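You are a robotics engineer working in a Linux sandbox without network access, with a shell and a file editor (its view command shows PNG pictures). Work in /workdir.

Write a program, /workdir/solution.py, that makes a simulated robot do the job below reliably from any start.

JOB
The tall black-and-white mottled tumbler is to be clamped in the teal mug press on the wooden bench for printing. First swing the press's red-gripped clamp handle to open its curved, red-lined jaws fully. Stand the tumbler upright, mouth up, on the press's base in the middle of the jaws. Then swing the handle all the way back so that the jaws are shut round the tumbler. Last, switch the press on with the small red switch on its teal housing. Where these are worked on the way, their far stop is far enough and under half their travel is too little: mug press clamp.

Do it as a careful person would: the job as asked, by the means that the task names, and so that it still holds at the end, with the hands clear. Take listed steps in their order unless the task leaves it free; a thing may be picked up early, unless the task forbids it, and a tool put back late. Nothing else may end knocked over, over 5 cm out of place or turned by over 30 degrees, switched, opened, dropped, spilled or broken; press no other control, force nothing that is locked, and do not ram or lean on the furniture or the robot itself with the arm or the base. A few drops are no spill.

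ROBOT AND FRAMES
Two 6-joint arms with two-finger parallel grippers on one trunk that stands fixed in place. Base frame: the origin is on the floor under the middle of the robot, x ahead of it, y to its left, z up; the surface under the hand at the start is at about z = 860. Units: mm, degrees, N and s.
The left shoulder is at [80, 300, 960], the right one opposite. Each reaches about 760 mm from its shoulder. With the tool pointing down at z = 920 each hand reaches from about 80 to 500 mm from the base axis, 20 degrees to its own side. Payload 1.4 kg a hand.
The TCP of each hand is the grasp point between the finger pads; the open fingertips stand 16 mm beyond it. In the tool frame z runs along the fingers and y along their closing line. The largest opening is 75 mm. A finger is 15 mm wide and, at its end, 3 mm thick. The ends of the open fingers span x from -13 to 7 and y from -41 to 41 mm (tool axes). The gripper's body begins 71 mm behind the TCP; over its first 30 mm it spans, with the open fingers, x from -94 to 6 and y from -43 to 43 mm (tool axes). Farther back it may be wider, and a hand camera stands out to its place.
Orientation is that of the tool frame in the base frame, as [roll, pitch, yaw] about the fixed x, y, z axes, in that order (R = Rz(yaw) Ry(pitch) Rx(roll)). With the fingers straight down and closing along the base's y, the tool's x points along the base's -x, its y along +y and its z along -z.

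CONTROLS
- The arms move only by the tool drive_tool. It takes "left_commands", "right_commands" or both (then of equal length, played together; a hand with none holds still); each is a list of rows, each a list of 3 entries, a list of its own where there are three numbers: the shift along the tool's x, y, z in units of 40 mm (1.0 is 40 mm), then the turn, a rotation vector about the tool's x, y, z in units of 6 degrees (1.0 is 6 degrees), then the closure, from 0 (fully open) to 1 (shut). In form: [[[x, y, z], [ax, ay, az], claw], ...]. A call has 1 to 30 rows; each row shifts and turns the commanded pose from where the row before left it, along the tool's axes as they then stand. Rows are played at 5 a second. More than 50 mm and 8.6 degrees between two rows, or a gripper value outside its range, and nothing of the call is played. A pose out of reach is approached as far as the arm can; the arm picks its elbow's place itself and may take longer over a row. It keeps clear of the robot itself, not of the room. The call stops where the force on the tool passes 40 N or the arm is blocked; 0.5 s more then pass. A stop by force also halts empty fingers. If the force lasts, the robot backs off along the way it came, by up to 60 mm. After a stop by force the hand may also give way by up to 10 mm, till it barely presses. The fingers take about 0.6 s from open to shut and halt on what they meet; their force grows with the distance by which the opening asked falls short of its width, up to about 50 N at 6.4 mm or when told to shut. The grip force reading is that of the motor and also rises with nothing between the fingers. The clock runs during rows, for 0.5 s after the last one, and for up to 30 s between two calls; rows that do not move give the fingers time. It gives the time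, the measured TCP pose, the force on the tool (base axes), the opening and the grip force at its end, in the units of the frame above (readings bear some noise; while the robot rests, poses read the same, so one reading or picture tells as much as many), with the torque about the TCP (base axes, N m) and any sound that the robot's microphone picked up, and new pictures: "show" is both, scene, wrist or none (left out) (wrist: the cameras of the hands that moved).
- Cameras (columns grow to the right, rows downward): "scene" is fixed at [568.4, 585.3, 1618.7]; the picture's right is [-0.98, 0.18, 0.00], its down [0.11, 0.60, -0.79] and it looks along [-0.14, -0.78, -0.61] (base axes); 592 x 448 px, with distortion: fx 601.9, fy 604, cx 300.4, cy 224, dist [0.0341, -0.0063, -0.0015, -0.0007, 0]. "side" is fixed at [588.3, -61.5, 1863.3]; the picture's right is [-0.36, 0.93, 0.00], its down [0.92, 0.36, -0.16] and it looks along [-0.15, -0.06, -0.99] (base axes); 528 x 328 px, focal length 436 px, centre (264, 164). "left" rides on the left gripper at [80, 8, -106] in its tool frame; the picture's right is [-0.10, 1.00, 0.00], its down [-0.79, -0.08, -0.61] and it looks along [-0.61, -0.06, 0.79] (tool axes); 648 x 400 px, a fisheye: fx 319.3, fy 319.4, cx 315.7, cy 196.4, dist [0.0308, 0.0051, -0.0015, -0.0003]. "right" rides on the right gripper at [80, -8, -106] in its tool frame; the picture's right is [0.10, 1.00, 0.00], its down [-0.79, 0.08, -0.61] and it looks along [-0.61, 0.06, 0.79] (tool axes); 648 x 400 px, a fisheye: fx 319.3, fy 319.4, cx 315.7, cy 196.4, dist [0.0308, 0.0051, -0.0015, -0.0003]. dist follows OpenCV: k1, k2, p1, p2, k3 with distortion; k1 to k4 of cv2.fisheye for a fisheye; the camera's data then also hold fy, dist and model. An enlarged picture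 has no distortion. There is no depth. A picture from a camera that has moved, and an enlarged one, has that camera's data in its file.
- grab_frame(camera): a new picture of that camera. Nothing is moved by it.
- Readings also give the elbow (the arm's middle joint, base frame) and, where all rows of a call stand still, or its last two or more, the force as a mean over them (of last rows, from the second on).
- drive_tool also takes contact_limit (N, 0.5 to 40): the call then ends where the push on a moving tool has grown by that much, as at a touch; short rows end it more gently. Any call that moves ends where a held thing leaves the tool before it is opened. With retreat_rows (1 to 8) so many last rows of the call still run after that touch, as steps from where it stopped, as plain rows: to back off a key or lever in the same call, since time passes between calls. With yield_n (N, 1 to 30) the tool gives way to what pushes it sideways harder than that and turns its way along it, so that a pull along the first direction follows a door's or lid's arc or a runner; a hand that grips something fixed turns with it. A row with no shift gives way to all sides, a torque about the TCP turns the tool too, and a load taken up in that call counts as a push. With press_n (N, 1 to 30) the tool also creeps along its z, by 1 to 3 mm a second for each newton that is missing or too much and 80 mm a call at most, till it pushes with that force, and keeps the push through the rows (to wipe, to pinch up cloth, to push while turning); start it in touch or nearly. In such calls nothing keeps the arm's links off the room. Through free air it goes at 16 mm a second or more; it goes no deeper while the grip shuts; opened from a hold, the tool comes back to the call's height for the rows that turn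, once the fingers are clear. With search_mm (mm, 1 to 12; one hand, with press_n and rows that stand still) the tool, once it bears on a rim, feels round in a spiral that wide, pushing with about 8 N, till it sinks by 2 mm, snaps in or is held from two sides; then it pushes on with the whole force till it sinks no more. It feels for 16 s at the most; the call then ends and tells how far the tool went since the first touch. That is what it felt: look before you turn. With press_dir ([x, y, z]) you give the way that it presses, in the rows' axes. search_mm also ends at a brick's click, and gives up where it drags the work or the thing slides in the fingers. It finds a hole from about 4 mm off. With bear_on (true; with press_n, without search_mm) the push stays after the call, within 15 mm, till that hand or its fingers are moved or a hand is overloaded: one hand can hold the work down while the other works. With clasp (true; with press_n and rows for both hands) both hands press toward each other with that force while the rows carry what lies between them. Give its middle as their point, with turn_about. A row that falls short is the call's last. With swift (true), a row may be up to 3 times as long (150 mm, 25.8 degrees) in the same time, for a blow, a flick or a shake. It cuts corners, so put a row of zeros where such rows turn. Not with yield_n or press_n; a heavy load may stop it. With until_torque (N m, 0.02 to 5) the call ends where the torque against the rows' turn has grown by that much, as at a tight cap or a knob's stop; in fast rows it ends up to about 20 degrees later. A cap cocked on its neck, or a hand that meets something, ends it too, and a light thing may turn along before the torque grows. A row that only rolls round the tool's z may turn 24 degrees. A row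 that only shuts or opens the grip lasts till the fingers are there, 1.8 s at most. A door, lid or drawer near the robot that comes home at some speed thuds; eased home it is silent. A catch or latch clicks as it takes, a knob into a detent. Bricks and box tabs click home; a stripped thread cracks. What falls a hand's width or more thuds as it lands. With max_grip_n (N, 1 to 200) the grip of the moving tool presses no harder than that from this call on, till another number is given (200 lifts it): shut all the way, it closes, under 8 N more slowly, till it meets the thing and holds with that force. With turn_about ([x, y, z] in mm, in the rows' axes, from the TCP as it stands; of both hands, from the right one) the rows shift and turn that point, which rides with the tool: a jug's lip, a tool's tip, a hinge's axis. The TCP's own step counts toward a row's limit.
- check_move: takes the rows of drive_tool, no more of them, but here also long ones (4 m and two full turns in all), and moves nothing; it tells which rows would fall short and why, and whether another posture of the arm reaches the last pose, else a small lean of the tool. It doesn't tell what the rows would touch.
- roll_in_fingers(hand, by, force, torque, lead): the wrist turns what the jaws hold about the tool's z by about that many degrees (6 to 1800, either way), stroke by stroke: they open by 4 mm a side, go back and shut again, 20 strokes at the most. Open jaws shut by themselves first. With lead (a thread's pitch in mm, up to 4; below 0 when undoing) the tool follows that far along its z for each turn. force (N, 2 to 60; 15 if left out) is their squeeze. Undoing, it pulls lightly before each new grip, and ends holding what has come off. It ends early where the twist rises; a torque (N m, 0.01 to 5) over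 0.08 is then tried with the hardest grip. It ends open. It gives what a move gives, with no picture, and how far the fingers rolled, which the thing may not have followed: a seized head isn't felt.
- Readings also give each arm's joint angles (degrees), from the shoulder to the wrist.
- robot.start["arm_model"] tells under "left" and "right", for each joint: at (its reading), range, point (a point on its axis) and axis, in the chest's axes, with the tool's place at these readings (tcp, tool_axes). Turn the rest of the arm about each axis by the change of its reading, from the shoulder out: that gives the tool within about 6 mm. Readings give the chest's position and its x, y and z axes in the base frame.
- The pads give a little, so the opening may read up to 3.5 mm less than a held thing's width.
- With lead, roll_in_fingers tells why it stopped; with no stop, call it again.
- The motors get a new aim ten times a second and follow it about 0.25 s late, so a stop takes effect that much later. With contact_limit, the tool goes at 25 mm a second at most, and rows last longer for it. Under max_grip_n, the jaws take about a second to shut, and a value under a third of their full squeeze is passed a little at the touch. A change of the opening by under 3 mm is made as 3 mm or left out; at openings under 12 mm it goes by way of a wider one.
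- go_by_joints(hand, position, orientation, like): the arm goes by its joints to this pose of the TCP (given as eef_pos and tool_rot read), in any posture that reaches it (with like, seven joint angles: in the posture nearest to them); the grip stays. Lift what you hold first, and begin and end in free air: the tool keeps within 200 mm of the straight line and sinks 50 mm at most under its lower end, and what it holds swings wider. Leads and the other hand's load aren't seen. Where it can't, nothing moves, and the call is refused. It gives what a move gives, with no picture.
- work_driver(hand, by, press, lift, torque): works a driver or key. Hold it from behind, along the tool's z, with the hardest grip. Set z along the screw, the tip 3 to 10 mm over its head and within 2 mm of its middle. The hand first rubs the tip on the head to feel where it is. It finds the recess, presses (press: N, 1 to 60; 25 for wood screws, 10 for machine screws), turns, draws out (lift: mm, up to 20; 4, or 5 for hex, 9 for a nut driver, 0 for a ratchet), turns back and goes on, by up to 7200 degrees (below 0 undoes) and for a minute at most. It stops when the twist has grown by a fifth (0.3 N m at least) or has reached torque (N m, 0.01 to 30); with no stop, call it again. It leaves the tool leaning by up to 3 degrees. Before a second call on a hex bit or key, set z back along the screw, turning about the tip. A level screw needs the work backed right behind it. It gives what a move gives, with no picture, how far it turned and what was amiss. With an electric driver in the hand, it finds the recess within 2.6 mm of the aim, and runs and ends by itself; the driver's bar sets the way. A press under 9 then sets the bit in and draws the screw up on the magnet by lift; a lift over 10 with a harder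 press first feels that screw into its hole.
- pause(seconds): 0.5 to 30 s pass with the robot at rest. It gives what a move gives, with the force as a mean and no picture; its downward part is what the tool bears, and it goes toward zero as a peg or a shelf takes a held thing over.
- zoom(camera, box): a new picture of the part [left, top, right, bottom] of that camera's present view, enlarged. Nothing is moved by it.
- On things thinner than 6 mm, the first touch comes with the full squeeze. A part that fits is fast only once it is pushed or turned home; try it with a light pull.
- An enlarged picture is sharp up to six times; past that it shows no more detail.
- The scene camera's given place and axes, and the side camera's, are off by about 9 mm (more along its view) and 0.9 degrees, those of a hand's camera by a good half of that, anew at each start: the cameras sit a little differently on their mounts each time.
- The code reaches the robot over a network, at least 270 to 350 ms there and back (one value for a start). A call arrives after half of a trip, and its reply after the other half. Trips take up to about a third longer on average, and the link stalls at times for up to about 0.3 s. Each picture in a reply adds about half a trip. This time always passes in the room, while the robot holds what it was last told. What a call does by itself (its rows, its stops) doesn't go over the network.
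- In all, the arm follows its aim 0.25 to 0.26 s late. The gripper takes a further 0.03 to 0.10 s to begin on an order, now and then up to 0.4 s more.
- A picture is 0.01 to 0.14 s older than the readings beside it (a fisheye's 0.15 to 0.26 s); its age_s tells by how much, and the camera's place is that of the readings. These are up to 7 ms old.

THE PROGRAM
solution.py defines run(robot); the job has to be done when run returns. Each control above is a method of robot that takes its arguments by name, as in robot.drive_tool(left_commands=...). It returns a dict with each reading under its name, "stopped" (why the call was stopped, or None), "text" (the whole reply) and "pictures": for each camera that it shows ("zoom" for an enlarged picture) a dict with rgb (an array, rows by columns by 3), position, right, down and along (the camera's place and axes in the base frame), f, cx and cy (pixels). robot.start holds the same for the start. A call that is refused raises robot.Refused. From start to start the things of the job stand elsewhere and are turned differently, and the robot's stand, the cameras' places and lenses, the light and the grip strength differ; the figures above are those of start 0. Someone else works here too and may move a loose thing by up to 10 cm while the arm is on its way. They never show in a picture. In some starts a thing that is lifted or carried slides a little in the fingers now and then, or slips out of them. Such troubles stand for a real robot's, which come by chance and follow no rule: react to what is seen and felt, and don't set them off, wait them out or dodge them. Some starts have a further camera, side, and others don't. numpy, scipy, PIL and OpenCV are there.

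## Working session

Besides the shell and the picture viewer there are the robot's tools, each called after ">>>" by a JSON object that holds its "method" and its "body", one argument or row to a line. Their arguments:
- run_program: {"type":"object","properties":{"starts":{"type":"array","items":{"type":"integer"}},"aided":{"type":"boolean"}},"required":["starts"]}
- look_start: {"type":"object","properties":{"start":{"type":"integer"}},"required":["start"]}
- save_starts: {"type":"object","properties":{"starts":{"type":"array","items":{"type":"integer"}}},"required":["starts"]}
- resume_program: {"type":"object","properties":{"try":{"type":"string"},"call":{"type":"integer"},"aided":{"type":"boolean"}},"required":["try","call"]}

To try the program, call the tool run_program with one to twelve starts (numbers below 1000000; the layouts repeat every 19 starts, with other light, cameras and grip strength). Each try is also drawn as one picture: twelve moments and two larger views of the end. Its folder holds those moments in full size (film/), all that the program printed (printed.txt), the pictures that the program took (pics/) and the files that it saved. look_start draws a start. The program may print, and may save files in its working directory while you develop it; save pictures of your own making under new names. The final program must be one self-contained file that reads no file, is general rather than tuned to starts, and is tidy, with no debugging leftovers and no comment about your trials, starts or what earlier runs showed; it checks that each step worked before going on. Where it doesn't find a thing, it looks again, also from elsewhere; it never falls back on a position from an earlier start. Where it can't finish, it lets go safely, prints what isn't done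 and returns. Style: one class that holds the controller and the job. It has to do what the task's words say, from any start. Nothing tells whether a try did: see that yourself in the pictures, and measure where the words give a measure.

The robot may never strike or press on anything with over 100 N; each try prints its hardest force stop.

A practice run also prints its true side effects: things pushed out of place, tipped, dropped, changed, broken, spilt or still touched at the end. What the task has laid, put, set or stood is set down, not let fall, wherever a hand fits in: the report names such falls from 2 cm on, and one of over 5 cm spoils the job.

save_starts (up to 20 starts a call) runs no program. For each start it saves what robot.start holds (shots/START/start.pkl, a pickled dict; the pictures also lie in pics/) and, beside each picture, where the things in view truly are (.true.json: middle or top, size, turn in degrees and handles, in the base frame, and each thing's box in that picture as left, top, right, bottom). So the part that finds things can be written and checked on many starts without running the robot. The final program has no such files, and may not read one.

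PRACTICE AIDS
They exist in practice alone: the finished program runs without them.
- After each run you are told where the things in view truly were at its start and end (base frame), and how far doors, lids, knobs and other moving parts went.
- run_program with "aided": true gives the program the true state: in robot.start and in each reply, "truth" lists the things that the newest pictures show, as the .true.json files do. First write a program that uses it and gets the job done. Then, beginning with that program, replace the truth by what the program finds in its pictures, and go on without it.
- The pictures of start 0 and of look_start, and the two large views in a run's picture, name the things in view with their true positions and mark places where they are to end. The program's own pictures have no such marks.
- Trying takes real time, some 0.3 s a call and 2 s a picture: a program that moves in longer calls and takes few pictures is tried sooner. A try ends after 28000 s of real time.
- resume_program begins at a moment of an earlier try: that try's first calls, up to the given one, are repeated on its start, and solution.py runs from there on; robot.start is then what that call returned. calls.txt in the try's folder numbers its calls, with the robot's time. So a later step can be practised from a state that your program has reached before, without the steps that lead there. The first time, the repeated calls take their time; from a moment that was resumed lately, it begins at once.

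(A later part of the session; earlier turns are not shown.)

View /workdir/runs/042_start2011/film.png

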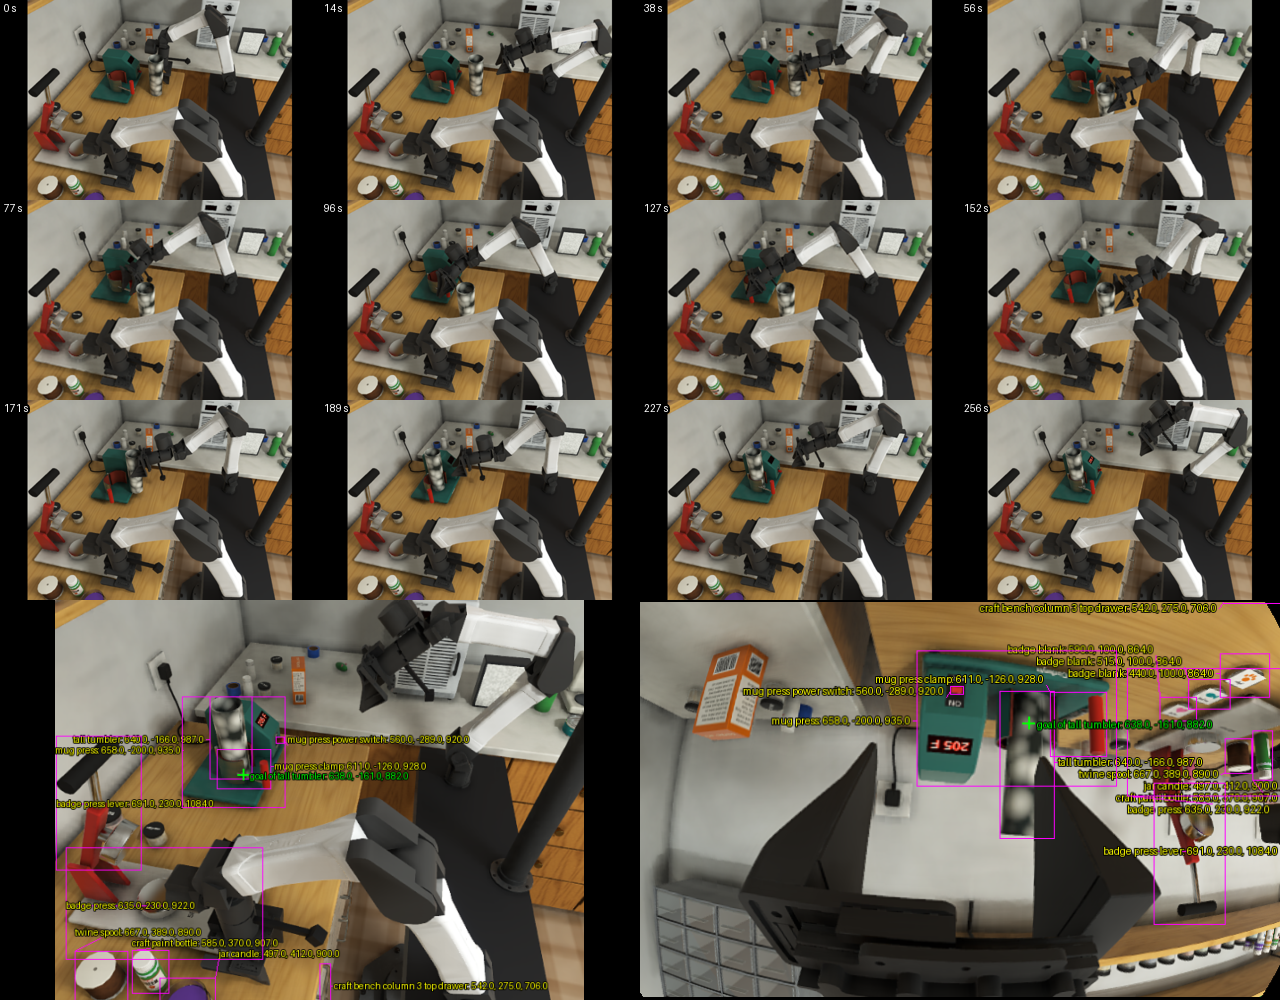

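```bash
cd /workdir && sed -n 1,480p solution.py
```

```text
"""Clamp the tall tumbler in the mug press and switch the press on.

Shape models of the press, the tumbler and the fingers are matched to the edges in
the pictures. One Kalman filter holds where the things are together with the errors
of the cameras and of the hand's readings, so the right hand can be steered by sight.
Units are mm, degrees and N; a pose is a 4 x 4 matrix in the base frame.
"""
import contextlib
import itertools

import cv2
import numpy as np
from scipy.ndimage import gaussian_filter1d
from scipy.spatial import ConvexHull
from scipy.spatial.transform import Rotation

BENCH_Z = 860.0

# The press's own frame stands on the bench under the jaws, x toward the press's back.
BASE_TOP, BASE_MIDDLE, BASE_HALF = 22.0, (20, -40, 0), (100, 135)
SEAT = np.array([0.5, -5.0, BASE_TOP])
HINGE = np.array([52.2, -9.2, 0.0])
HANDLE = np.array([-97.2, 54.8, 104.0])
JAW_TRAVEL = 40
SWITCH_PIVOT = np.array([-70.0, -128.0, 56.0])
SWITCH_TRAVEL = 44

CUP_HEIGHT, CUP_FOOT, CUP_MOUTH = 210.0, 33.8, 36.8
CUP_WEIGHT = 3.0
HOLD_HEIGHT, HIGHEST_HOLD, HOLD_PITCH = 115.0, 160.0, 15.0
CARRY_LIFT, SEAT_LIFT = 15.0, 12.0

FULL_OPENING, HANDLE_OPENING, PALM_DEPTH = 75.0, 56.0, 42.0
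ARM_AXIS = {"right": np.array([60.0, -300.0, 960.0]), "left": np.array([60.0, 300.0, 960.0])}
SHOULDER_OFFSET, UPPER_ARM, FOREARM, FOREARM_BEND, WRIST_LINK = 20.0, 264.0, 252.2, 13.76, 74.0
WRIST_IN_TOOL = np.array([-44.0, 0.0, -166.3])
JOINT_RANGE = np.array([[-148, 173], [-88, 118], [2, 175], [-88, 88], [2, 178], [-118, 118]])
JOINT_STIFFNESS = np.array([80, 80, 80, 12, 10.5, 10])  # N m per radian
JOINT_DEAD_BAND = np.array([0.2, 0.65, 0.75, 0.8, 0.35, 0.3])
JOINT_ERROR = np.array([1, 1.5, 2, 3, 2, 2])

# Balls (x, y, z, radius) in the tool frame that cover the hand.
HAND_BALLS = np.array(
    [(1, y, 8, 9) for y in (-39, 0, 39)] + [(-8, y, -15, 17) for y in (-41, 0, 41)]
    + [(x, y, -48, 22) for x in (-5, -35) for y in (-48, 0, 48)]
    + [(x, y, -85, 26) for x in (-15, -72) for y in (-22, 22)]
    + [(-44, 0, -120, 42), (-44, 0, -166, 42), (5, 0, -112, 12), (30, -3, -110, 12),
       (55, -6, -108, 12), (80, -8, -106, 20)], float)

# Layout of the filter's state. The tumbler has a place and two leans; while it is held, they are
# taken from the grip, and the third entry is the grip's height above its foot.
PRESS, JAW, SWITCH, CUP = slice(0, 3), 3, 4, slice(5, 10)
DEPTH, HOLD, SWING = 5, 7, 9
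HAND, MOUNT = slice(10, 16), slice(16, 22)
FIXED_CAMERAS = {"scene": slice(22, 28), "side": slice(28, 34)}
STATE_SIZE = 34
HAND_SPREAD = np.array([5, 5, 5, 2.5, 2.5, 2.5])

BODY, MOVING_JAW, LEVER, TUMBLER, TOOL, FINGER_A, FINGER_B = range(7)
PARTS = {"press": (BODY, MOVING_JAW, LEVER), "cup": (TUMBLER,), "fingers": (FINGER_A, FINGER_B)}
NOTHING, TEAL, RED, BLACK, MOTTLED, DARK, STEEL, UNSEEN = range(8)


# ---------------------------------------------------------------- geometry

def unit(v):
    return v / np.linalg.norm(v, axis=-1, keepdims=True)


def ramp(value, low, high):
    return np.clip((value - low) / (high - low), 0, 1)


def turn(vector):
    return Rotation.from_rotvec(vector, degrees=True).as_matrix()


def turn_of(matrix):
    return Rotation.from_matrix(matrix).as_rotvec(degrees=True)


def pose(place=(0, 0, 0), rotation=np.eye(3)):
    place = np.asarray(place, float)
    result = np.zeros(place.shape[:-1] + (4, 4))
    result[..., :3, :3], result[..., :3, 3], result[..., 3, 3] = rotation, place, 1
    return result


def nudged(frame, error):
    """The frame shifted by error[:3] and turned about its origin by error[3:]."""
    return pose(frame[:3, 3] + error[:3], turn(error[3:]) @ frame[:3, :3])


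def placed(frame, points):
    return np.asarray(points, float) @ frame[..., :3, :3].swapaxes(-1, -2) + frame[..., None, :3, 3]


def spot(frame, point):
    return frame[:3, :3] @ point + frame[:3, 3]


def heading(yaw, pitch=0.0):
    yaw, pitch = np.radians([yaw, pitch])
    return np.array([np.cos(yaw) * np.cos(pitch), np.sin(yaw) * np.cos(pitch), -np.sin(pitch)])


def bearing(vector):
    return np.degrees(np.arctan2(vector[..., 1], vector[..., 0]))


def tool_pose(stance):
    """Stances are [x, y, z, yaw, pitch]: the fingers close level and point pitch below level."""
    stance = np.asarray(stance, float)
    angles = (stance[..., 3:] + [0, 90]).reshape(-1, 2)
    rotation = Rotation.from_euler("ZY", angles, degrees=True).as_matrix()
    return pose(stance[..., :3], rotation.reshape(stance.shape[:-1] + (3, 3)))


def stance_of(frame):
    yaw = bearing(frame[:3, 1]) - 90
    along = frame[:3, 2]
    pitch = np.degrees(np.arctan2(-along[2], along @ heading(yaw)))
    return np.r_[frame[:3, 3], (yaw + 180) % 360 - 180, pitch]


# ---------------------------------------------------------------- the arm

def joints_for(frames, side="right"):
    """Joint angles for a stack of tool poses, and by how many mm each is out of reach."""
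    wrist = placed(frames, [WRIST_IN_TOOL])[:, 0] - ARM_AXIS[side]
    swing = bearing(wrist)
    in_plane = turn(np.outer(-swing, [0, 0, 1])) @ frames[:, :3, :3]
    tip, bend, roll = Rotation.from_matrix(in_plane).as_euler("YXZ").T
    tip = (tip + np.pi / 2) % (2 * np.pi) - np.pi / 2
    out = np.hypot(wrist[:, 0], wrist[:, 1]) - SHOULDER_OFFSET - WRIST_LINK * np.sin(tip)
    up = wrist[:, 2] - WRIST_LINK * np.cos(tip)
    span = np.hypot(out, up)
    fold = np.arccos(np.clip((span**2 - UPPER_ARM**2 - FOREARM**2) / (2 * UPPER_ARM * FOREARM), -1, 1))
    shoulder = np.arctan2(out, up) - np.arctan2(FOREARM * np.sin(fold), UPPER_ARM + FOREARM * np.cos(fold))
    elbow = fold + np.radians(FOREARM_BEND)
    rest = np.degrees([shoulder, elbow, tip - shoulder - elbow, bend + np.pi / 2, roll])
    return np.column_stack([swing, *rest]), np.maximum(span - UPPER_ARM - FOREARM + 8, 0)


def arm_chain(joints, side="right"):
    """Tool poses for a stack of joint angles, with a point and the axis of every joint."""
    bend = np.radians(FOREARM_BEND)
    links = [(0, 0, 0), (SHOULDER_OFFSET, 0, 0), (0, 0, UPPER_ARM),
             (-FOREARM * np.sin(bend), 0, FOREARM * np.cos(bend)), (0, 0, WRIST_LINK), (0, 0, 0)]
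    rotation, point = np.tile(np.eye(3), (len(joints), 1, 1)), ARM_AXIS[side]
    points, axes = [], []
    for link, axis, angle in zip(links, np.eye(3)[[2, 1, 1, 1, 0, 2]], (joints - [0, 0, 0, 0, 90, 0]).T):
        point = point + rotation @ link
        points.append(point)
        axes.append(rotation @ axis)
        rotation = rotation @ turn(np.outer(angle, axis))
    return pose(point - rotation @ WRIST_IN_TOOL, rotation), np.stack(points, 1), np.stack(axes, 1)


def arm_balls(frames, side="right"):
    """Centres and radii of balls that cover the hand and then the arm, for a stack of poses."""
    _, points, axes = arm_chain(joints_for(frames, side)[0], side)
    share = np.linspace(0, 1, 7)[:, None]
    links = [points[:, None, i] * (1 - share) + points[:, None, i + 1] * share for i in (1, 2)]
    motor = points[:, None, 4] - 55 * axes[:, None, 4]
    centres = np.concatenate([placed(frames, HAND_BALLS[:, :3]), motor, *links], 1)
    return centres, np.r_[HAND_BALLS[:, 3], np.full(15, 38)]


# ---------------------------------------------------------------- shapes

def convex(part, colour, corners, rounding=0.0, step=5.0):
    """A convex piece: its planes, and points on its edges with their direction and two normals."""
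    points = np.array(corners, float)
    if rounding:
        ball = unit(np.array([d for d in itertools.product((-1, 0, 1), repeat=3) if any(d)], float))
        points = (points[:, None] + rounding * ball).reshape(-1, 3)
    hull = ConvexHull(points)
    normals, edges = hull.equations[:, :3], []
    for i, (triangle, neighbours) in enumerate(zip(hull.simplices, hull.neighbors)):
        for k, j in enumerate(neighbours):
            a, b = points[np.delete(triangle, k)]
            count = round(np.linalg.norm(b - a) / step)
            if j > i and normals[i] @ normals[j] < 0.9999:
                edges += [np.r_[a + (b - a) * (n + 0.5) / count, unit(b - a), normals[i], normals[j]]
                          for n in range(count)]
    return {"part": part, "colour": colour, "planes": np.unique(hull.equations.round(5), axis=0),
            "edges": np.reshape(edges, (-1, 12))}


def box(*spans):
    return list(itertools.product(*spans))


def arc(centre, radius, heights, angles):
    return [(centre[0] + radius * np.cos(a), centre[1] + radius * np.sin(a), z)
            for z in heights for a in np.radians(angles)]


def shapes():
    circle = np.arange(0, 360, 11.25)
    housing = [(-65, 20), (-65, 88.5), (1.8, 145.4), (105, 145.4), (105, 20)]
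    display = [(-45.7, 112.1), (-25.4, 129.4), (-44.9, 111.1), (-24.6, 128.4)]
    pieces = [
        convex(BODY, TEAL, box((-72.6, 113.2), (-167.8, 87.6), (13, 14.6)), 7, 8),
        convex(BODY, TEAL, [(x, y, z) for x, z in housing for y in (-164.5, -91.2)], 5.1, 8),
        convex(BODY, BLACK, box((-70.3, -69), (-139.9, -116.1), (33.1, 78.6))),
        convex(BODY, BLACK, [(x, y, z) for x, z in display for y in (-157.8, -98.2)]),
        convex(BODY, STEEL, arc(HINGE, 5, (22, 101), circle[::4])),
        convex(LEVER, RED, box((-19.3, 2), (-5.5, 5.5), (-2.2, 2.2)), 1.5, 2.5),
        convex(MOVING_JAW, RED, arc(HANDLE, 9.7, (49.8, 124.8), circle[::2]), step=3.5),
        convex(MOVING_JAW, STEEL, [(x, y + d, z) for x, y in ((-24, 33), (-92, 53))
                                   for d in (-5, 5) for z in (69, 81)]),
        convex(TUMBLER, MOTTLED, arc((0, 0), CUP_FOOT, [0], circle) + arc((0, 0), CUP_MOUTH, [CUP_HEIGHT], circle)),
        convex(TOOL, UNSEEN, box((-94, 22), (-70, 70), (-100, -52))),
    ]
    for part, first, last in ((BODY, -3, -131), (MOVING_JAW, 7, 133)):
        angles = np.linspace(first, last, 11)
        for pair in zip(angles, angles[1:]):
            for colour, radii, top in ((RED, (40.3, 45.8), 96), (STEEL, (45.8, 48.5), 98)):
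                corners = [p for r in radii for p in arc((0.7, -9.8), r, (23.4, top), pair)]
                pieces.append(convex(part, colour, corners))
    sections = [(16, -4.6, 6.7, 2.7), (4, -15.6, 7.3, 4.3), (-12.8, -26.7, 8.2, 6.5), (-55, -54.5, 8.9, 23.3)]
    for part, side in ((FINGER_A, 1), (FINGER_B, -1)):
        for group in (sections[:3], sections[2:]):
            corners = [(x, side * y, z) for z, back, front, thick in group for x in (back, front) for y in (0, thick)]
            pieces.append(convex(part, DARK, corners, step=2.5))
    return pieces


# ---------------------------------------------------------------- pictures

def to_pixels(picture, points):
    """Pixel places of points that are given in the camera's frame."""
    x, y, z = np.moveaxis(points, -1, 0)
    k = picture.get("dist", np.zeros(5))
    if picture.get("model") == "fisheye":
        radius = np.hypot(x, y) + 1e-9
        angle = np.arctan2(radius, z)
        scale = angle * np.polyval([k[3], k[2], k[1], k[0], 1], angle**2) / radius
        u, v = x * scale, y * scale
    else:
        a, b = x / np.maximum(z, 1e-3), y / np.maximum(z, 1e-3)
        s = np.minimum(a * a + b * b, 1)
        scale = np.polyval([k[4], k[1], k[0], 1], s)
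        u = a * scale + 2 * k[2] * a * b + k[3] * (s + 2 * a * a)
        v = b * scale + 2 * k[3] * a * b + k[2] * (s + 2 * b * b)
    return np.stack([picture["cx"] + picture["f"] * u, picture["cy"] + picture.get("fy", picture["f"]) * v], -1)


def in_picture(picture, pixels):
    height, width = picture["rgb"].shape[:2]
    return ((pixels > 3) & (pixels < (width - 4, height - 4))).all(-1)


def colours_at(picture, pixels):
    grid = pixels.reshape(len(pixels), -1, 2).astype(np.float32)
    found = cv2.remap(picture["smooth"], grid, None, cv2.INTER_LINEAR, borderMode=cv2.BORDER_REPLICATE)
    return found.reshape(pixels.shape[:-1] + (3,))


def tealness(rgb):
    r, g, b = np.moveaxis(rgb, -1, 0)
    return ramp((g - r) / (g + 12), 0.12, 0.3) * ramp(b / (g + 1), 0.5, 0.65) * ramp(b / (g + 1), 1.5, 1.25)


def redness(rgb):
    r, g, b = np.moveaxis(rgb, -1, 0)
    return ramp((r - g) / (r + 10), 0.42, 0.56) * ramp((g - b) / (r + 10), 0.26, 0.18)


def warmth(rgb):
    return np.log((rgb[..., 0] + 10) / (rgb[..., 2] + 10))


def greyness(rgb):
    return ramp(warmth(rgb), 0.7, 0.4) * (1 - tealness(rgb))


def border_fit(colour, inside, outside):
    """How well colours on both sides of each outline point suit the piece that it bounds."""
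    fit = np.zeros(inside.shape[:-1])
    for kind in np.unique(colour):
        a, b = inside[colour == kind], outside[colour == kind]
        if kind == TEAL:
            value = tealness(a) * (1 - tealness(b))
        elif kind == RED:
            value = redness(a) * (1 - redness(b))
        elif kind == BLACK:
            value = tealness(b) * (1 - tealness(a)) * (1 - redness(a))
        elif kind == DARK:
            value = ramp(b.mean(-1) / (a.mean(-1) + 5), 1.2, 1.6) * ramp(a.mean(-1), 120, 90)
        else:
            coloured = np.maximum(ramp(warmth(b) - warmth(a), 0.1, 0.3), tealness(b))
            unlike = ramp(np.abs(np.log((b.mean(-1) + 10) / (a.mean(-1) + 10))), 0.05, 0.3)
            value = ramp(warmth(a), 0.85, 0.6) * (1 - tealness(a)) * np.maximum(coloured, 0.5 * unlike)
        fit[colour == kind] = value
    return fit


def best_shift(picture, outline, span):
    """The shift of the whole outline in the picture that suits the colours best."""
    step = max(span / 12, 1.5)
    shifts = np.array(box(*[np.arange(-span, span + step / 2, step)] * 2))
    pixels, normals = outline["pixels"][:, None] + shifts, outline["normals"][:, None]
    score = sum(border_fit(outline["colour"], colours_at(picture, pixels - gap * normals),
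                           colours_at(picture, pixels + gap * normals)).mean(0) for gap in (step, 2.5 * step))
    return shifts[np.argmax(score - 0.1 * (shifts**2).sum(1) / span**2)], step


def nearest_edges(picture, outline, spread):
    """For each outline point, the distance outward to the likeliest edge and its strength."""
    reach = int(2 * np.max(spread)) + 1
    normals = outline["normals"][:, None]
    line = outline["pixels"][:, None] + np.arange(-reach - 3, reach + 4)[:, None] * normals
    colours = sum(colours_at(picture, line + k * normals[..., ::-1] * [-1, 1]) for k in (-1.5, 0, 1.5)) / 3
    slope = np.linalg.norm(colours[:, 4:-2] - colours[:, 2:-4], axis=2)
    peak = (slope[:, 1:-1] >= slope[:, :-2]) & (slope[:, 1:-1] >= slope[:, 2:])
    strength = peak * (border_fit(outline["colour"], colours[:, :-6], colours[:, 6:]) * slope / (slope + 12))[:, 1:-1]
    offsets, rows = np.arange(1 - reach, reach), np.arange(len(slope))
    best = np.argmax(strength * np.exp(-0.5 * (offsets / np.reshape(spread, (-1, 1)))**2), axis=1)
    before, top, after = (slope[rows, best + k] for k in range(3))
    fraction = np.clip(0.5 * (before - after) / np.minimum(before - 2 * top + after, -1e-6), -0.5, 0.5)
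    return offsets[best] + fraction, strength[rows, best]


def pattern_likeness(reference, pattern, reach):
    """How alike two (values, mask) patterns are for each shift of up to reach rows, at the best spin."""
    (known, known_mask), (seen, seen_mask) = [np.pad(a, ((reach, reach), (3, 3))) for a in reference], pattern
    product, known_power, seen_power, overlap = (
        np.maximum(cv2.matchTemplate(a, b, cv2.TM_CCORR), 1e-3)
        for a, b in ((known, seen), (known**2, seen_mask), (known_mask, seen**2), (known_mask, seen_mask)))
    return (product * np.sqrt(overlap / (seen_mask.sum() + 1) / (known_power * seen_power))).max(1)


class MugPressJob:
    """Sees the press and the tumbler, steers the right arm and does the job's four steps."""

    class Failed(Exception):
        """A step could not be done."""

    class Mishap(Failed):
        """Something has slipped, moved or gone out of sight, and a new try may help."""

    def __init__(self, robot):
        self.robot = robot
        self.readings = dict(robot.start)
        self.pieces = shapes()
        self.state = np.zeros(STATE_SIZE)
        self.covariance = np.zeros((STATE_SIZE, STATE_SIZE))
        self.restart(HAND, 0, HAND_SPREAD)
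        self.restart(MOUNT, 0, [4.5, 4.5, 4.5, 0.4, 0.4, 0.4])
        for entries in FIXED_CAMERAS.values():
            self.restart(entries, 0, [7, 7, 7, 0.7, 0.7, 0.7])
        self.known = set()
        self.sightings = {}
        self.finger_views = 0
        self.held = None
        self.blotches = None
        self.command = self.read_pose()
        self.claw = 0.0
        self.load = 0.0
        self.drag = np.zeros(6)
        self.dead_band = np.array([JOINT_DEAD_BAND, JOINT_DEAD_BAND])
        self.random = np.random.default_rng(0)

    # ------------------------------------------------------------ what is believed

    def belief(self):
        return self.state.copy(), self.covariance.copy()

    def restart(self, entries, value, spread):
        self.state[entries] = value
        self.covariance[entries, :] = self.covariance[:, entries] = 0
        self.loosen(entries, spread)

    def loosen(self, entries, spread):
        index = np.arange(STATE_SIZE)[entries]
        self.covariance[index, index] += np.square(spread)

    def read_pose(self, side="right"):
        rotation = Rotation.from_euler("xyz", self.readings[side + "_tool_rot"], degrees=True)
        return pose(self.readings[side + "_eef_pos"], rotation.as_matrix())

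    def frames(self, state=None):
        """The poses of all parts, in the order of their numbers."""
        state = self.state if state is None else state
        x, y, yaw = state[PRESS]
        body = pose((x, y, BENCH_Z), turn([0, 0, yaw]))
        jaw = body @ pose(HINGE, turn([0, 0, -state[JAW]])) @ pose(-HINGE)
        lever = body @ pose(SWITCH_PIVOT, turn([0, state[SWITCH] - SWITCH_TRAVEL / 2, 0]))
        tool = nudged(self.read_pose(), state[HAND])
        place, lean = state[CUP][:3], turn([*state[CUP][3:], 0])
        cup = pose(place, lean)
        if self.held is not None:
            cup = tool @ self.held @ pose(place * [1, 1, 0], lean) @ pose(place * [0, 0, -1])
        half = self.readings["right_opening"] / 2
        return np.array([body, jaw, lever, cup, tool, tool @ pose((0, half, 0)), tool @ pose((0, -half, 0))])

    def camera(self, picture, state=None):
        state = self.state if state is None else state
        if picture["name"] in FIXED_CAMERAS:
            return nudged(picture["pose"], state[FIXED_CAMERAS[picture["name"]]])
        read = self.read_pose()
        return nudged(read, state[HAND]) @ nudged(np.linalg.inv(read) @ picture["pose"], state[MOUNT])

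    def pixels(self, picture, points):
        """Where points of the room lie in a picture, and whether the robot leaves them in view."""
        camera = self.camera(picture)
        local = (points - camera[:3, 3]) @ camera[:3, :3]
        pixels = to_pixels(picture, local)
        seen = in_picture(picture, pixels) & (local[..., 2] > 15)
        if picture["name"] in FIXED_CAMERAS:
            distance = np.linalg.norm(local, axis=-1)
            for side, tool in (("right", self.frames()[TOOL]), ("left", self.read_pose("left"))):
                centres, radii = arm_balls(tool[None], side)
                for centre, radius in zip((centres[0] - camera[:3, 3]) @ camera[:3, :3], radii):
                    along = local @ centre / distance
                    seen &= (along > distance) | (centre @ centre - along**2 > (radius + 4)**2)
        return pixels, seen

    # ------------------------------------------------------------ matching shapes to pictures

    def shown(self):
        return [piece for piece in self.pieces if piece["part"] >= TOOL
                or any(piece["part"] in PARTS[thing] for thing in self.known)]

    def cast(self, frames, eye, rays):
        """Distance to the first piece on each ray, and that piece's colour."""
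        pieces = self.shown()
        inverse = np.linalg.inv(frames)
        planes = np.vstack([piece["planes"] @ inverse[piece["part"]] for piece in pieces])
        first = np.cumsum([0] + [len(piece["planes"]) for piece in pieces[:-1]])
        slope = rays @ planes[:, :3].T + 1e-12
        meet = -(planes[:, :3] @ eye + planes[:, 3]) / slope
        enter = np.maximum.reduceat(np.where(slope < 0, meet, -np.inf), first, 1)
        leave = np.minimum.reduceat(np.where(slope > 0, meet, np.inf), first, 1)
        enter[(enter > leave) | (enter < 0)] = np.inf
        colour = np.array([piece["colour"] for piece in pieces])[enter.argmin(1)]
        return enter.min(1), np.where(np.isfinite(enter.min(1)), colour, NOTHING)

    def outline(self, picture, state, parts):
        """Points on the borders of these parts that the camera should see."""
        frames, camera = self.frames(state), self.camera(picture, state)
        eye, found = camera[:3, 3], []
        for piece in self.pieces:
            if piece["part"] in parts and piece["colour"] < STEEL:
                frame, edges = frames[piece["part"]], piece["edges"]
                sight = edges[:, :3] - (eye - frame[:3, 3]) @ frame[:3, :3]
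                edges = edges[((sight * edges[:, 6:9]).sum(1) < 0) != ((sight * edges[:, 9:]).sum(1) < 0)]
                labels = np.tile([piece["part"], piece["colour"]], (len(edges), 1))
                found.append(np.column_stack([placed(frame, edges[:, :3]), edges[:, 3:6] @ frame[:3, :3].T,
                                              edges[:, :3], labels]))
        found = np.vstack(found)
        found = found[self.pixels(picture, found[:, :3])[1]]
        points, tangents, colour = found[:, :3], found[:, 3:6], found[:, 10]
        rays, distance = unit(points - eye), np.linalg.norm(points - eye, axis=1)
        across = unit(np.cross(rays, tangents))
        left, right = (self.cast(frames, eye, rays + k * 1.5 / picture["f"] * across)[1] for k in (-1, 1))
        across[right == colour] *= -1
        beyond = np.where(right == colour, left, right)
        keep = ((left == colour) != (right == colour)) & (self.cast(frames, eye, rays)[0] > distance - 1.5)
        keep &= (beyond != UNSEEN) & (beyond != DARK) & ~((colour == TEAL) & (beyond != NOTHING))
        pixels, ahead, aside = (to_pixels(picture, (points + 0.1 * d - eye) @ camera[:3, :3])
                                for d in (0, tangents, across))
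        normals = unit(ahead - pixels)[:, ::-1] * [-1, 1]
        normals *= np.sign(((aside - pixels) * normals).sum(1))[:, None]
        outline = {"local": found[:, 6:9], "part": found[:, 9].astype(int), "colour": colour,
                   "pixels": pixels, "normals": normals, "distance": distance}
        return {key: value[keep] for key, value in outline.items()}

    def sensitivity(self, picture, state, outline):
        """How each outline point moves in the picture with each entry of the state."""
        def project(at):
            frames = np.linalg.inv(self.camera(picture, at)) @ self.frames(at)
            return to_pixels(picture, placed(frames[outline["part"]], outline["local"][:, None])[:, 0])
        middle = project(state)
        return np.stack([(project(state + step) - middle) / 0.02 for step in 0.02 * np.eye(STATE_SIZE)], -1)

    def update(self, rows, wanted, weight):
```

```bash
cd /workdir && sed -n 480,900p solution.py
```

```text
    def update(self, rows, wanted, weight):
        """The change of the state and its new covariance after measurements of rows @ change."""
        information = rows.T @ (weight[:, None] * rows)
        covariance = np.linalg.solve(np.eye(STATE_SIZE) + self.covariance @ information, self.covariance)
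        return covariance @ rows.T @ (weight * wanted), (covariance + covariance.T) / 2

    def match(self, picture, thing, least_fit=0.5):
        """Update the belief by a thing's edges: True if they fit, False if not, None if out of view."""
        state = self.state.copy()
        outline = self.outline(picture, state, PARTS[thing])
        if len(outline["part"]) < (25 if thing == "press" else 18):
            return None
        drift = np.median(self.sensitivity(picture, state, outline), axis=0)
        span = min(3 * np.sqrt(np.linalg.eigvalsh(drift @ self.covariance @ drift.T)[-1]), 120)
        if span > 6:
            shift, step = best_shift(picture, outline, span)
            state += self.update(drift, shift, np.full(2, 1 / step**2))[0]
        for widest in [w for w in (span / 5, span / 8, span / 13) if w > 3] + [3, 2, 1.5]:
            outline = self.outline(picture, state, PARTS[thing])
            if len(outline["part"]) < 15:
                return False
            rows = np.einsum("np,nps->ns", outline["normals"], self.sensitivity(picture, state, outline))
            spread = np.sqrt(np.einsum("ns,st,nt->n", rows, self.covariance, rows))
            misfit, strength = nearest_edges(picture, outline, np.clip(2 * spread, 1.5, widest))
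            noise = np.hypot(widest / 2.5, 0.4 * picture["f"] / outline["distance"])
            wanted = misfit + rows @ (state - self.state)
            # Neighbouring points err alike, so the last round, which sets the covariance, trusts them less.
            trust = (0.1 if widest < 2 else 0.6) * strength * (strength > 0.12)
            for _ in range(4):
                change, covariance = self.update(rows, wanted, trust / (noise**2 + misfit**2))
                misfit = wanted - rows @ change
            state = self.state + change
        fitting = (strength > 0.12) & (np.abs(misfit) < 2 * noise)
        if fitting.mean() < least_fit:
            return False
        self.state, self.covariance = state, covariance
        return True

    def match_loosely(self, picture):
        """Match the press in the hand's picture, allowing for larger errors in the joints' readings."""
        frames, points, axes = (a[0] for a in arm_chain(self.joints()[None]))
        effects = JOINT_ERROR[:, None] * np.hstack([np.radians(np.cross(axes, frames[:3, 3] - points)), axes])
        before = self.belief()
        self.covariance[HAND, HAND] += effects.T @ effects
        if self.match(picture, "press"):
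            return True
        self.state, self.covariance = before
        return False

    def confirm(self, pictures, thing):
        """Match a thing in all pictures, note what each camera says, and tell whether it is there."""
        before = self.belief()
        found = self.sightings[thing] = {picture["name"]: self.match(picture, thing) for picture in pictures}
        disputed = found.get("scene") and found.get("right") is False
        if disputed and thing == "press":
            found["right"] = self.match_loosely(pictures[-1])
        elif disputed:
            # The hand's camera has the nearer view of the tumbler, so it counts if it fits well on its own.
            by_scene, (self.state, self.covariance) = self.belief(), before
            found["right"] = self.match(pictures[-1], thing, 0.6)
            if not found["right"]:
                self.state, self.covariance = by_scene
        return bool(found.get("right")) or any(found.values()) and found["scene"] is not False

    def scan(self, pictures, entries, part, *ranges):
        """Set entries of the state to the values at which the part that they move suits the pictures best."""
        values = box(*ranges)
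        scores = np.zeros(len(values))
        for picture, (i, value) in itertools.product(pictures, enumerate(values)):
            state = self.state.copy()
            state[entries] = value
            outline = self.outline(picture, state, (part,))
            if len(outline["part"]):
                offsets, strength = nearest_edges(picture, outline, 3)
                scores[i] += (strength * np.exp(-(offsets / 4)**2) - 0.1).sum()
        self.restart(entries, values[scores.argmax()], [r.step for r in ranges])

    def pattern(self, picture, cup, half_angle, last_row):
        """The blotches on the tumbler's near side, unrolled in rows of 3 mm, and where they are seen."""
        heights, angles = np.arange(4, CUP_HEIGHT, 3), np.arange(180 - half_angle, 181 + half_angle, 6)
        pixels, seen = self.pixels(picture, placed(cup, arc((0, 0), (CUP_FOOT + CUP_MOUTH) / 2, heights, angles)))
        mask = (seen & (pixels[:, 1] < picture["cy"] + last_row)).reshape(len(heights), -1).astype(np.float32)
        light = np.log(colours_at(picture, pixels).mean(-1) + 8).reshape(mask.shape) * mask
        # Gloss runs along the tumbler and the hand's shadow across it: both are taken out.
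        mean, weight = (gaussian_filter1d(a, 4, axis=0, mode="constant") for a in (light, mask))
        light -= mask * mean / (weight + 1e-6)
        light -= mask * 0.7 * light.sum(1, keepdims=True) / (mask.sum(1, keepdims=True) + 1e-6)
        return light, mask

    def track_slide(self, picture):
        """Find from its blotches how far the held tumbler has slid down through the fingers."""
        cup, slides = self.frames()[TUMBLER], 3 * np.arange(-24, 25)
        scores = pattern_likeness(self.blotches, self.pattern(picture, cup, 45, 45), 24)
        possible = (self.state[HOLD] + slides > HOLD_HEIGHT - 15) & (cup[2, 3] - slides > BENCH_Z - 10)
        best = np.argmax(possible * scores - 0.08 * (np.abs(slides) > 6))
        if scores[best] < 0.3:
            self.loosen(HOLD, 8)
            return
        self.restart(HOLD, self.state[HOLD] + slides[best], 2.5)
        if abs(slides[best]) > 6:
            self.loosen(CUP, [3, 1, 0, 1, 4])

    # ------------------------------------------------------------ searching the bench

    def search_press(self, pictures):
        """Try all places and turns of the press: it must be teal up to its borders and its grip red."""
        step, margin = 6, 42
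        xs, ys = np.arange(150, 1150, step), np.arange(-750, 650, step)
        teal = (box((-66, 20, 106), (-160, -90, 80), [18]) + box((10, 98), (-156, -100), [143])
                + box([-58], (-156, -100), [85]))
        bare = box((-100, 140), (-150, -40, 70), [18]) + box((-50, 20, 90), (-195, 115), [18])
        marks = ([(p, tealness, 1) for p in teal] + [(p, tealness, -0.5) for p in bare]
                 + [((*HANDLE[:2], z), redness, 2) for z in (70, 110)])
        yaws = np.arange(-45, 46, 3)
        score = np.zeros((len(yaws), len(xs) - 2 * margin, len(ys) - 2 * margin))
        for picture in pictures:
            layers = {}
            for z, kind in {(point[2], kind) for point, kind, _ in marks}:
                pixels, seen = self.pixels(picture, np.stack(np.broadcast_arrays(xs[:, None], ys, BENCH_Z + z), -1))
                layers[z] = cv2.blur(seen * (kind(colours_at(picture, pixels)) - 0.2), (3, 3))
            for yaw, total in zip(yaws, score):
                fit = 0
                for point, _, weight in marks:
                    i, j = margin + np.round(turn([0, 0, yaw])[:2] @ point / step).astype(int)
                    fit = fit + weight * layers[point[2]][i:i + total.shape[0], j:j + total.shape[1]]
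                # The cameras disagree by a few centimetres about where a thing is.
                total += (fit + cv2.dilate(fit, np.ones((5, 5)))) / 2
        if score.max() < 4:
            return False
        k, i, j = np.unravel_index(score.argmax(), score.shape)
        self.restart(PRESS, [xs[margin + i], ys[margin + j], yaws[k]], [25, 25, 4])
        self.known.add("press")
        if not self.confirm(pictures, "press"):
            self.known.remove("press")
        return "press" in self.known

    def cup_evidence(self, picture, feet):
        """For each place of the foot, how much the picture shows a grey, mottled column there."""
        eye = self.camera(picture)[:3, 3]
        toward = unit((eye - feet) * [1, 1, 0])[:, None]
        aside, up = np.cross(toward, [0, 0, 1]), np.array([0, 0, 1])
        inner = np.array(box(np.linspace(30, 190, 8), (-26, 0, 26), [0]) + box([205], (-18, -6, 6, 18), (-22, 22)))
        outer = np.array(box(np.linspace(10, 210, 8), (-46, 46), [0]) + box([215], (-25, -8, 8, 25), [-46]))
        samples = []
        for table in (inner, outer):
            pixels, seen = self.pixels(picture, feet[:, None] + table[:, :1] * up + table[:, 1:2] * aside
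                                       + table[:, 2:] * toward)
            colours = colours_at(picture, pixels)
            samples.append((greyness(colours), seen, np.log(colours.mean(-1) + 10)))
        (grey, seen, light), (grey_around, seen_around, _) = samples
        count = seen.sum(1) + 1e-3
        mean = (light * seen).sum(1) / count
        mottling = ramp((np.abs(light - mean[:, None]) * seen).sum(1) / count, 0.08, 0.22)
        filled = ramp((grey * seen).sum(1) / count, 0.55, 0.95)
        apart = ((1 - grey_around) * seen_around).sum(1) / len(outer)
        return (filled * (0.3 + 0.7 * mottling) * (0.4 + apart) - 0.3) * count / len(inner)

    def search_cup(self, pictures, near=None):
        """Look for the standing tumbler all over the arm's reach, or within 15 cm of a place."""
        xs, ys = np.arange(310, 790, 7.0), np.arange(-450, 240, 7.0)
        feet = np.stack(np.broadcast_arrays(xs[:, None], ys, BENCH_Z), -1)
        score = sum(cv2.dilate(self.cup_evidence(picture, feet.reshape(-1, 3)).reshape(feet.shape[:2]), np.ones((2, 2)))
                    for picture in pictures)
        if near is not None:
            score[np.linalg.norm((feet - near)[..., :2], axis=-1) > 150] = -1
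        index = np.unravel_index(score.argmax(), score.shape)
        self.known.discard("cup")
        if score[index] < 0.25:
            return False
        before = self.belief()
        self.restart(CUP, [*(feet[index] - [3.5, 3.5, 0]), 0, 0], [18, 18, 0.3, 0.1, 0.1])
        self.known.add("cup")
        if not self.confirm(pictures, "cup"):
            self.state, self.covariance = before
            self.known.remove("cup")
        return "cup" in self.known

    def unpack(self, reply):
        """The pictures of a reply from the fixed cameras and the right hand, made ready for use."""
        pictures = []
        for name in ("scene", "side", "right"):
            if name in reply.get("pictures", {}):
                picture = dict(reply["pictures"][name], name=name)
                u, _, v = np.linalg.svd(np.column_stack([picture[k] for k in ("right", "down", "along")]))
                picture["pose"] = pose(picture["position"], u @ v)
                picture["smooth"] = cv2.GaussianBlur(np.asarray(picture["rgb"], np.float32), (0, 0), 0.7)
                pictures.append(picture)
        return pictures

    def look(self, reply=None):
        """Update the belief from a reply's pictures, and search again for what is no longer there."""
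        pictures = self.unpack(reply or {}) or self.all_pictures()
        self.loosen(CUP, [1, 1, 0, 0, 0] if self.held is None else [1, 0.5, 0, 0.5, 1])
        if self.held is not None:
            self.track_slide(pictures[-1])
        if self.finger_views < 3 and self.claw < 0.5:
            self.finger_views += bool(self.match(pictures[-1], "fingers", 0.75))
        for thing in ("press", "cup"):
            there = thing in self.known and self.confirm(pictures, thing)
            denied = thing not in self.known or False in self.sightings[thing].values()
            if denied and (thing == "cup" or not there):
                if reply:
                    return self.look()
                self.find_again(pictures, thing, there)
        return pictures

    def all_pictures(self):
        return [self.unpack(self.robot.grab_frame(camera=name))[0] for name in ("scene", "right")]

    def find_again(self, pictures, thing, partly_seen):
        before = *self.belief(), set(self.known)
        if thing == "press":
            found = self.search_press(pictures)
        elif self.held is not None:
            self.scan(pictures, [DEPTH, SWING], TUMBLER, range(-36, 19, 6), range(-24, 37, 3))
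            self.loosen(CUP, [0, 1, 0, 1, 0])
            self.track_slide(pictures[-1])
            found = self.confirm(pictures, "cup")
        elif "cup" in self.known and self.cup_on_press():
            self.loosen(CUP, [10, 10, 0, 1, 1])
            found = self.confirm(pictures, "cup")
        else:
            found = self.search_cup(pictures, self.state[CUP][:3].copy() if "cup" in self.known else None)
        if not found and (partly_seen or thing == "press" or self.held is not None):
            self.state, self.covariance, self.known = before
            if thing == "cup" and self.held is not None:
                raise self.Mishap("the tumbler has shifted in the fingers")

    def cup_on_press(self):
        return self.state[CUP][2] > BENCH_Z + BASE_TOP / 2

    # ------------------------------------------------------------ moving the arm

    def tool(self):
        return self.frames()[TOOL]

    def joints(self):
        return joints_for(self.read_pose()[None])[0][0]

    def drive(self, commands, still=2, show=None, **options):
        """Play commanded poses, one or more rows each, and take in the readings of the reply."""
        rows = []
        for target in commands:
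            for frame in self.line(self.command, target, 42):
                step = np.linalg.inv(self.command) @ frame
                rows.append([(step[:3, 3] / 40).tolist(), (turn_of(step[:3, :3]) / 6).tolist(), self.claw])
                self.command = frame
        rows += self.still_rows(still)
        before = self.joints()
        for first in range(0, len(rows), 30):
            if show and first + 30 >= len(rows):
                options["show"] = show
            reply = self.robot.drive_tool(right_commands=rows[first:first + 30], **options)
            self.readings.update(reply)
            reply = dict(reply, cut_short=bool(reply["stopped"]) or "out of reach" in reply["text"])
            if reply["cut_short"]:
                reply["pictures"] = {}
                self.come_to_rest()
                break
        self.forget_hand_error(0.3 + np.abs(self.joints() - before).sum() / 6)
        return reply

    def still_rows(self, count):
        return [[[0, 0, 0], [0, 0, 0], self.claw]] * count

    def come_to_rest(self):
        """After a call that ended early the arm's aim is unknown: make it aim at where it is."""
        self.readings.update(self.robot.drive_tool(right_commands=self.still_rows(4)))
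        self.command, self.drag = self.read_pose(), np.zeros(6)
        with contextlib.suppress(self.robot.Refused):
            self.readings.update(self.robot.go_by_joints(
                hand="right", position=self.readings["right_eef_pos"], orientation=self.readings["right_tool_rot"],
                like=self.readings["right_joint angles"]))

    def forget_hand_error(self, amount):
        """The error of the hand's readings drifts as the posture and the load change."""
        keep = np.exp(-amount / 100)
        self.state[HAND] *= keep
        self.covariance[HAND, :] *= keep
        self.covariance[:, HAND] *= keep
        self.loosen(HAND, HAND_SPREAD * np.sqrt(1 - keep**2))

    @staticmethod
    def line(start, goal, step):
        shift, rotation = goal[:3, 3] - start[:3, 3], turn_of(goal[:3, :3] @ start[:3, :3].T)
        count = int(max(np.linalg.norm(shift), 5 * np.linalg.norm(rotation)) / step) + 1
        share = np.arange(1, count + 1)[:, None] / count
        return pose(start[:3, 3] + share * shift, turn(share * rotation) @ start[:3, :3])

    def loaded(self, joints, force):
        """The soft joints' aims at which the hand, at these angles, gives a force and bears its load."""
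        frames, points, axes = arm_chain(joints)
        torque = np.cross(axes, frames[:, None, :3, 3] - points) @ (force + np.array([0, 0, self.load])) / 1000
        return joints + np.degrees(torque / JOINT_STIFFNESS)

    def follow(self, goals, force=0.0, learn=False, **options):
        """Move through true poses, with each joint's aim led by its friction and its load."""
        error = self.state[HAND]
        joints, _ = joints_for(pose(goals[:, :3, 3] - error[:3], turn(-error[3:]) @ goals[:, :3, :3]))
        aims = self.loaded(joints, force)
        for aim, change in zip(aims, np.diff(np.vstack([self.joints(), joints]), axis=0)):
            self.drag = np.clip(self.drag + change / 0.05, -1, 1)
            aim += self.drag * np.where(self.drag > 0, *self.dead_band)
        reply = self.drive(arm_chain(aims)[0], **options)
        if learn and not reply["cut_short"]:
            short = np.clip(joints[-1] - self.joints(), -1, 1)
            self.dead_band += 0.6 * np.array([short * (self.drag > 0.9), -short * (self.drag < -0.9)])
            self.dead_band = np.clip(self.dead_band, -1, 2)
        if self.held is not None and self.readings["right_opening"] < 60:
            raise self.Mishap("the tumbler slipped out of the fingers")
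        return reply

    def go(self, goal, step=20, **options):
        return self.follow(self.line(self.tool(), goal, step), **options)

    def relax(self, **options):
        """Aim at where the hand is, so that it neither pushes nor springs away."""
        self.drag[:] = 0
        return self.drive(arm_chain(self.loaded(self.joints()[None], 0.0))[0], **options)

    def grip(self, opening, **options):
        self.claw = float(1 - opening / FULL_OPENING)
        return self.drive([], still=7, **options)

    def servo(self, goal, tolerance, tries=4, show="wrist"):
        """Go to goal(), look, and correct until the error along the tool's axes is within tolerance."""
        for _ in range(tries):
            pictures = self.look(self.go(goal(), 10, learn=True, show=show))
            self.check_hold()
            miss = np.linalg.inv(self.tool()) @ goal()
            if (np.abs(miss[:3, 3]) < tolerance).all() and np.linalg.norm(turn_of(miss[:3, :3])) < 2.5:
                break
        if (np.abs(miss[:3, 3]) > 4 * np.array(tolerance)).any():
            raise self.Mishap("the hand did not get where it should")
        return pictures

    def strain(self, direction, forces, given_way, show=None):
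        """Push harder step by step until given_way() finds in a reply that the part has moved."""
        start, extra = self.read_pose(), np.zeros(3)
        for force in forces:
            here, _ = joints_for(pose(self.read_pose()[None, :3, 3], start[:3, :3]))
            aim = arm_chain(self.loaded(here, force * direction + extra))[0][0]
            reply = self.drive(self.line(self.command, aim, 8), still=3, show=show)
            if given_way(reply) or reply["cut_short"]:
                return
            extra += 0.6 * (force * direction + reply["right_mean force"])

    # ------------------------------------------------------------ finding free ways

    def obstacles(self, with_cup):
        """Upright prisms: frame of the middle of the foot, half sizes, rounding and height."""
        frames = self.frames()
        body, jaw = frames[BODY], frames[MOVING_JAW]
        prisms = [(body @ pose(BASE_MIDDLE), BASE_HALF, 0, BASE_TOP),
                  (body @ pose((55, -128, 0)), (55, 42), 0, 150),
                  (body @ pose((-18, -128, 0)), (18, 42), 0, 135),
                  (body @ pose((-53, -128, 0)), (17, 42), 0, 110),
                  (body @ pose((-80, -128, 0)), (10, 7), 0, 68),
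                  (body @ pose((0, -10, 0)), (0, 0), 49, 100),
                  (jaw @ pose((0, -10, 0)), (0, 0), 49, 100),
                  (jaw @ pose((-60, 44, 0)), (30, 10), 4, 82),
                  (jaw @ pose(HANDLE * [1, 1, 0]), (0, 0), 10, 125)]
        # Other things may stand far to the left and right, so the arm keeps out of there.
        prisms += [(pose((600, y, BENCH_Z)), (500, 240), 0, 280) for y in (400, -800)]
        if with_cup and self.held is None:
            prisms.append(self.cup_prism(self.state[CUP][:3]))
        return prisms

    @staticmethod
    def cup_prism(foot):
        return pose(foot), (0, 0), CUP_MOUTH + 8, CUP_HEIGHT + 5

    def gaps(self, centres, radii, prism):
        """For each set of balls, how far the nearest keeps from the prism."""
        frame, half, rounding, height = prism
        local = placed(np.linalg.inv(frame), centres)
        side, above = self.plan_distance(local, half) - rounding, local[..., 2] - height
        distance = np.hypot(np.maximum(side, 0), np.maximum(above, 0)) + np.minimum(np.maximum(side, above), 0)
        return (distance - radii).min(1)

    def clearance(self, stances, with_cup=True):
        """How far the arm, and the tumbler if it is held, keep from things and from the joints' limits."""
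        frames = tool_pose(stances)
        centres, radii = arm_balls(frames)
        hand = centres[:, :len(HAND_BALLS)], HAND_BALLS[:, 3]
        gaps = [(hand[0][..., 2] - hand[1] - BENCH_Z).min(1) + 10,
                self.gaps(*hand, (pose(ARM_AXIS["right"] - [0, 0, 100]), (0, 0), 45, 130))]
        for prism in self.obstacles(with_cup):
            gaps.append(self.gaps(centres, radii, prism))
            if self.held is not None:
                gaps.append(self.gaps(stances[:, None, :3] - [0, 0, HOLD_HEIGHT], CUP_MOUTH - 10, prism))
        joints, beyond = joints_for(frames)
        room = np.minimum(joints - JOINT_RANGE[:, 0], JOINT_RANGE[:, 1] - joints).min(1)
        return np.minimum(np.min(gaps, axis=0), np.where(beyond > 0, -beyond, 10 * room))

    @staticmethod
    def plan_distance(points, half):
        outside = np.abs(points[..., :2]) - half
        return np.linalg.norm(np.maximum(outside, 0), axis=-1) + np.minimum(outside.max(-1), 0)

    def route(self, goal, step):
        """Stances from here to the goal, by two waypoints that are tuned to keep clear of things."""
        start = stance_of(self.tool())
        scale = np.array([1, 1, 1, 4, 4])
        freedom = np.array([1, 1, 1, 0.2, 0.2])
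        if self.held is not None:
            start[[2, 4]], freedom[[2, 4]] = goal[[2, 4]], 0
        share = np.linspace(0, 3, 37)
        blend = np.maximum(1 - np.abs(share[:, None] - np.arange(4)), 0)
        best = np.linspace(start, goal, 4)
        for spread in (130, 110, 80, 60, 40, 25, 15, 8):
            knots = np.tile(best, (90, 1, 1))
            knots[1:, 1:3] += spread * freedom * self.random.normal(size=(89, 2, 5)) * self.random.random((89, 2, 1))
            paths = blend @ knots
            gaps = self.clearance(paths.reshape(-1, 5)).reshape(len(paths), -1)
            lengths = np.linalg.norm(np.diff(paths, axis=1) * scale, axis=2)
            want = np.maximum(45 - np.minimum(gaps[:, 1:], gaps[:, :-1]), 0)
            index = np.argmin((lengths * (1 + (want / 12)**3)).sum(1))
            best, gap = knots[index], gaps[index]
        if gap.min() < min(gap[0] - 4, gap[-1] - 4, 8):
            raise self.Failed("there is no free way for the arm")
```

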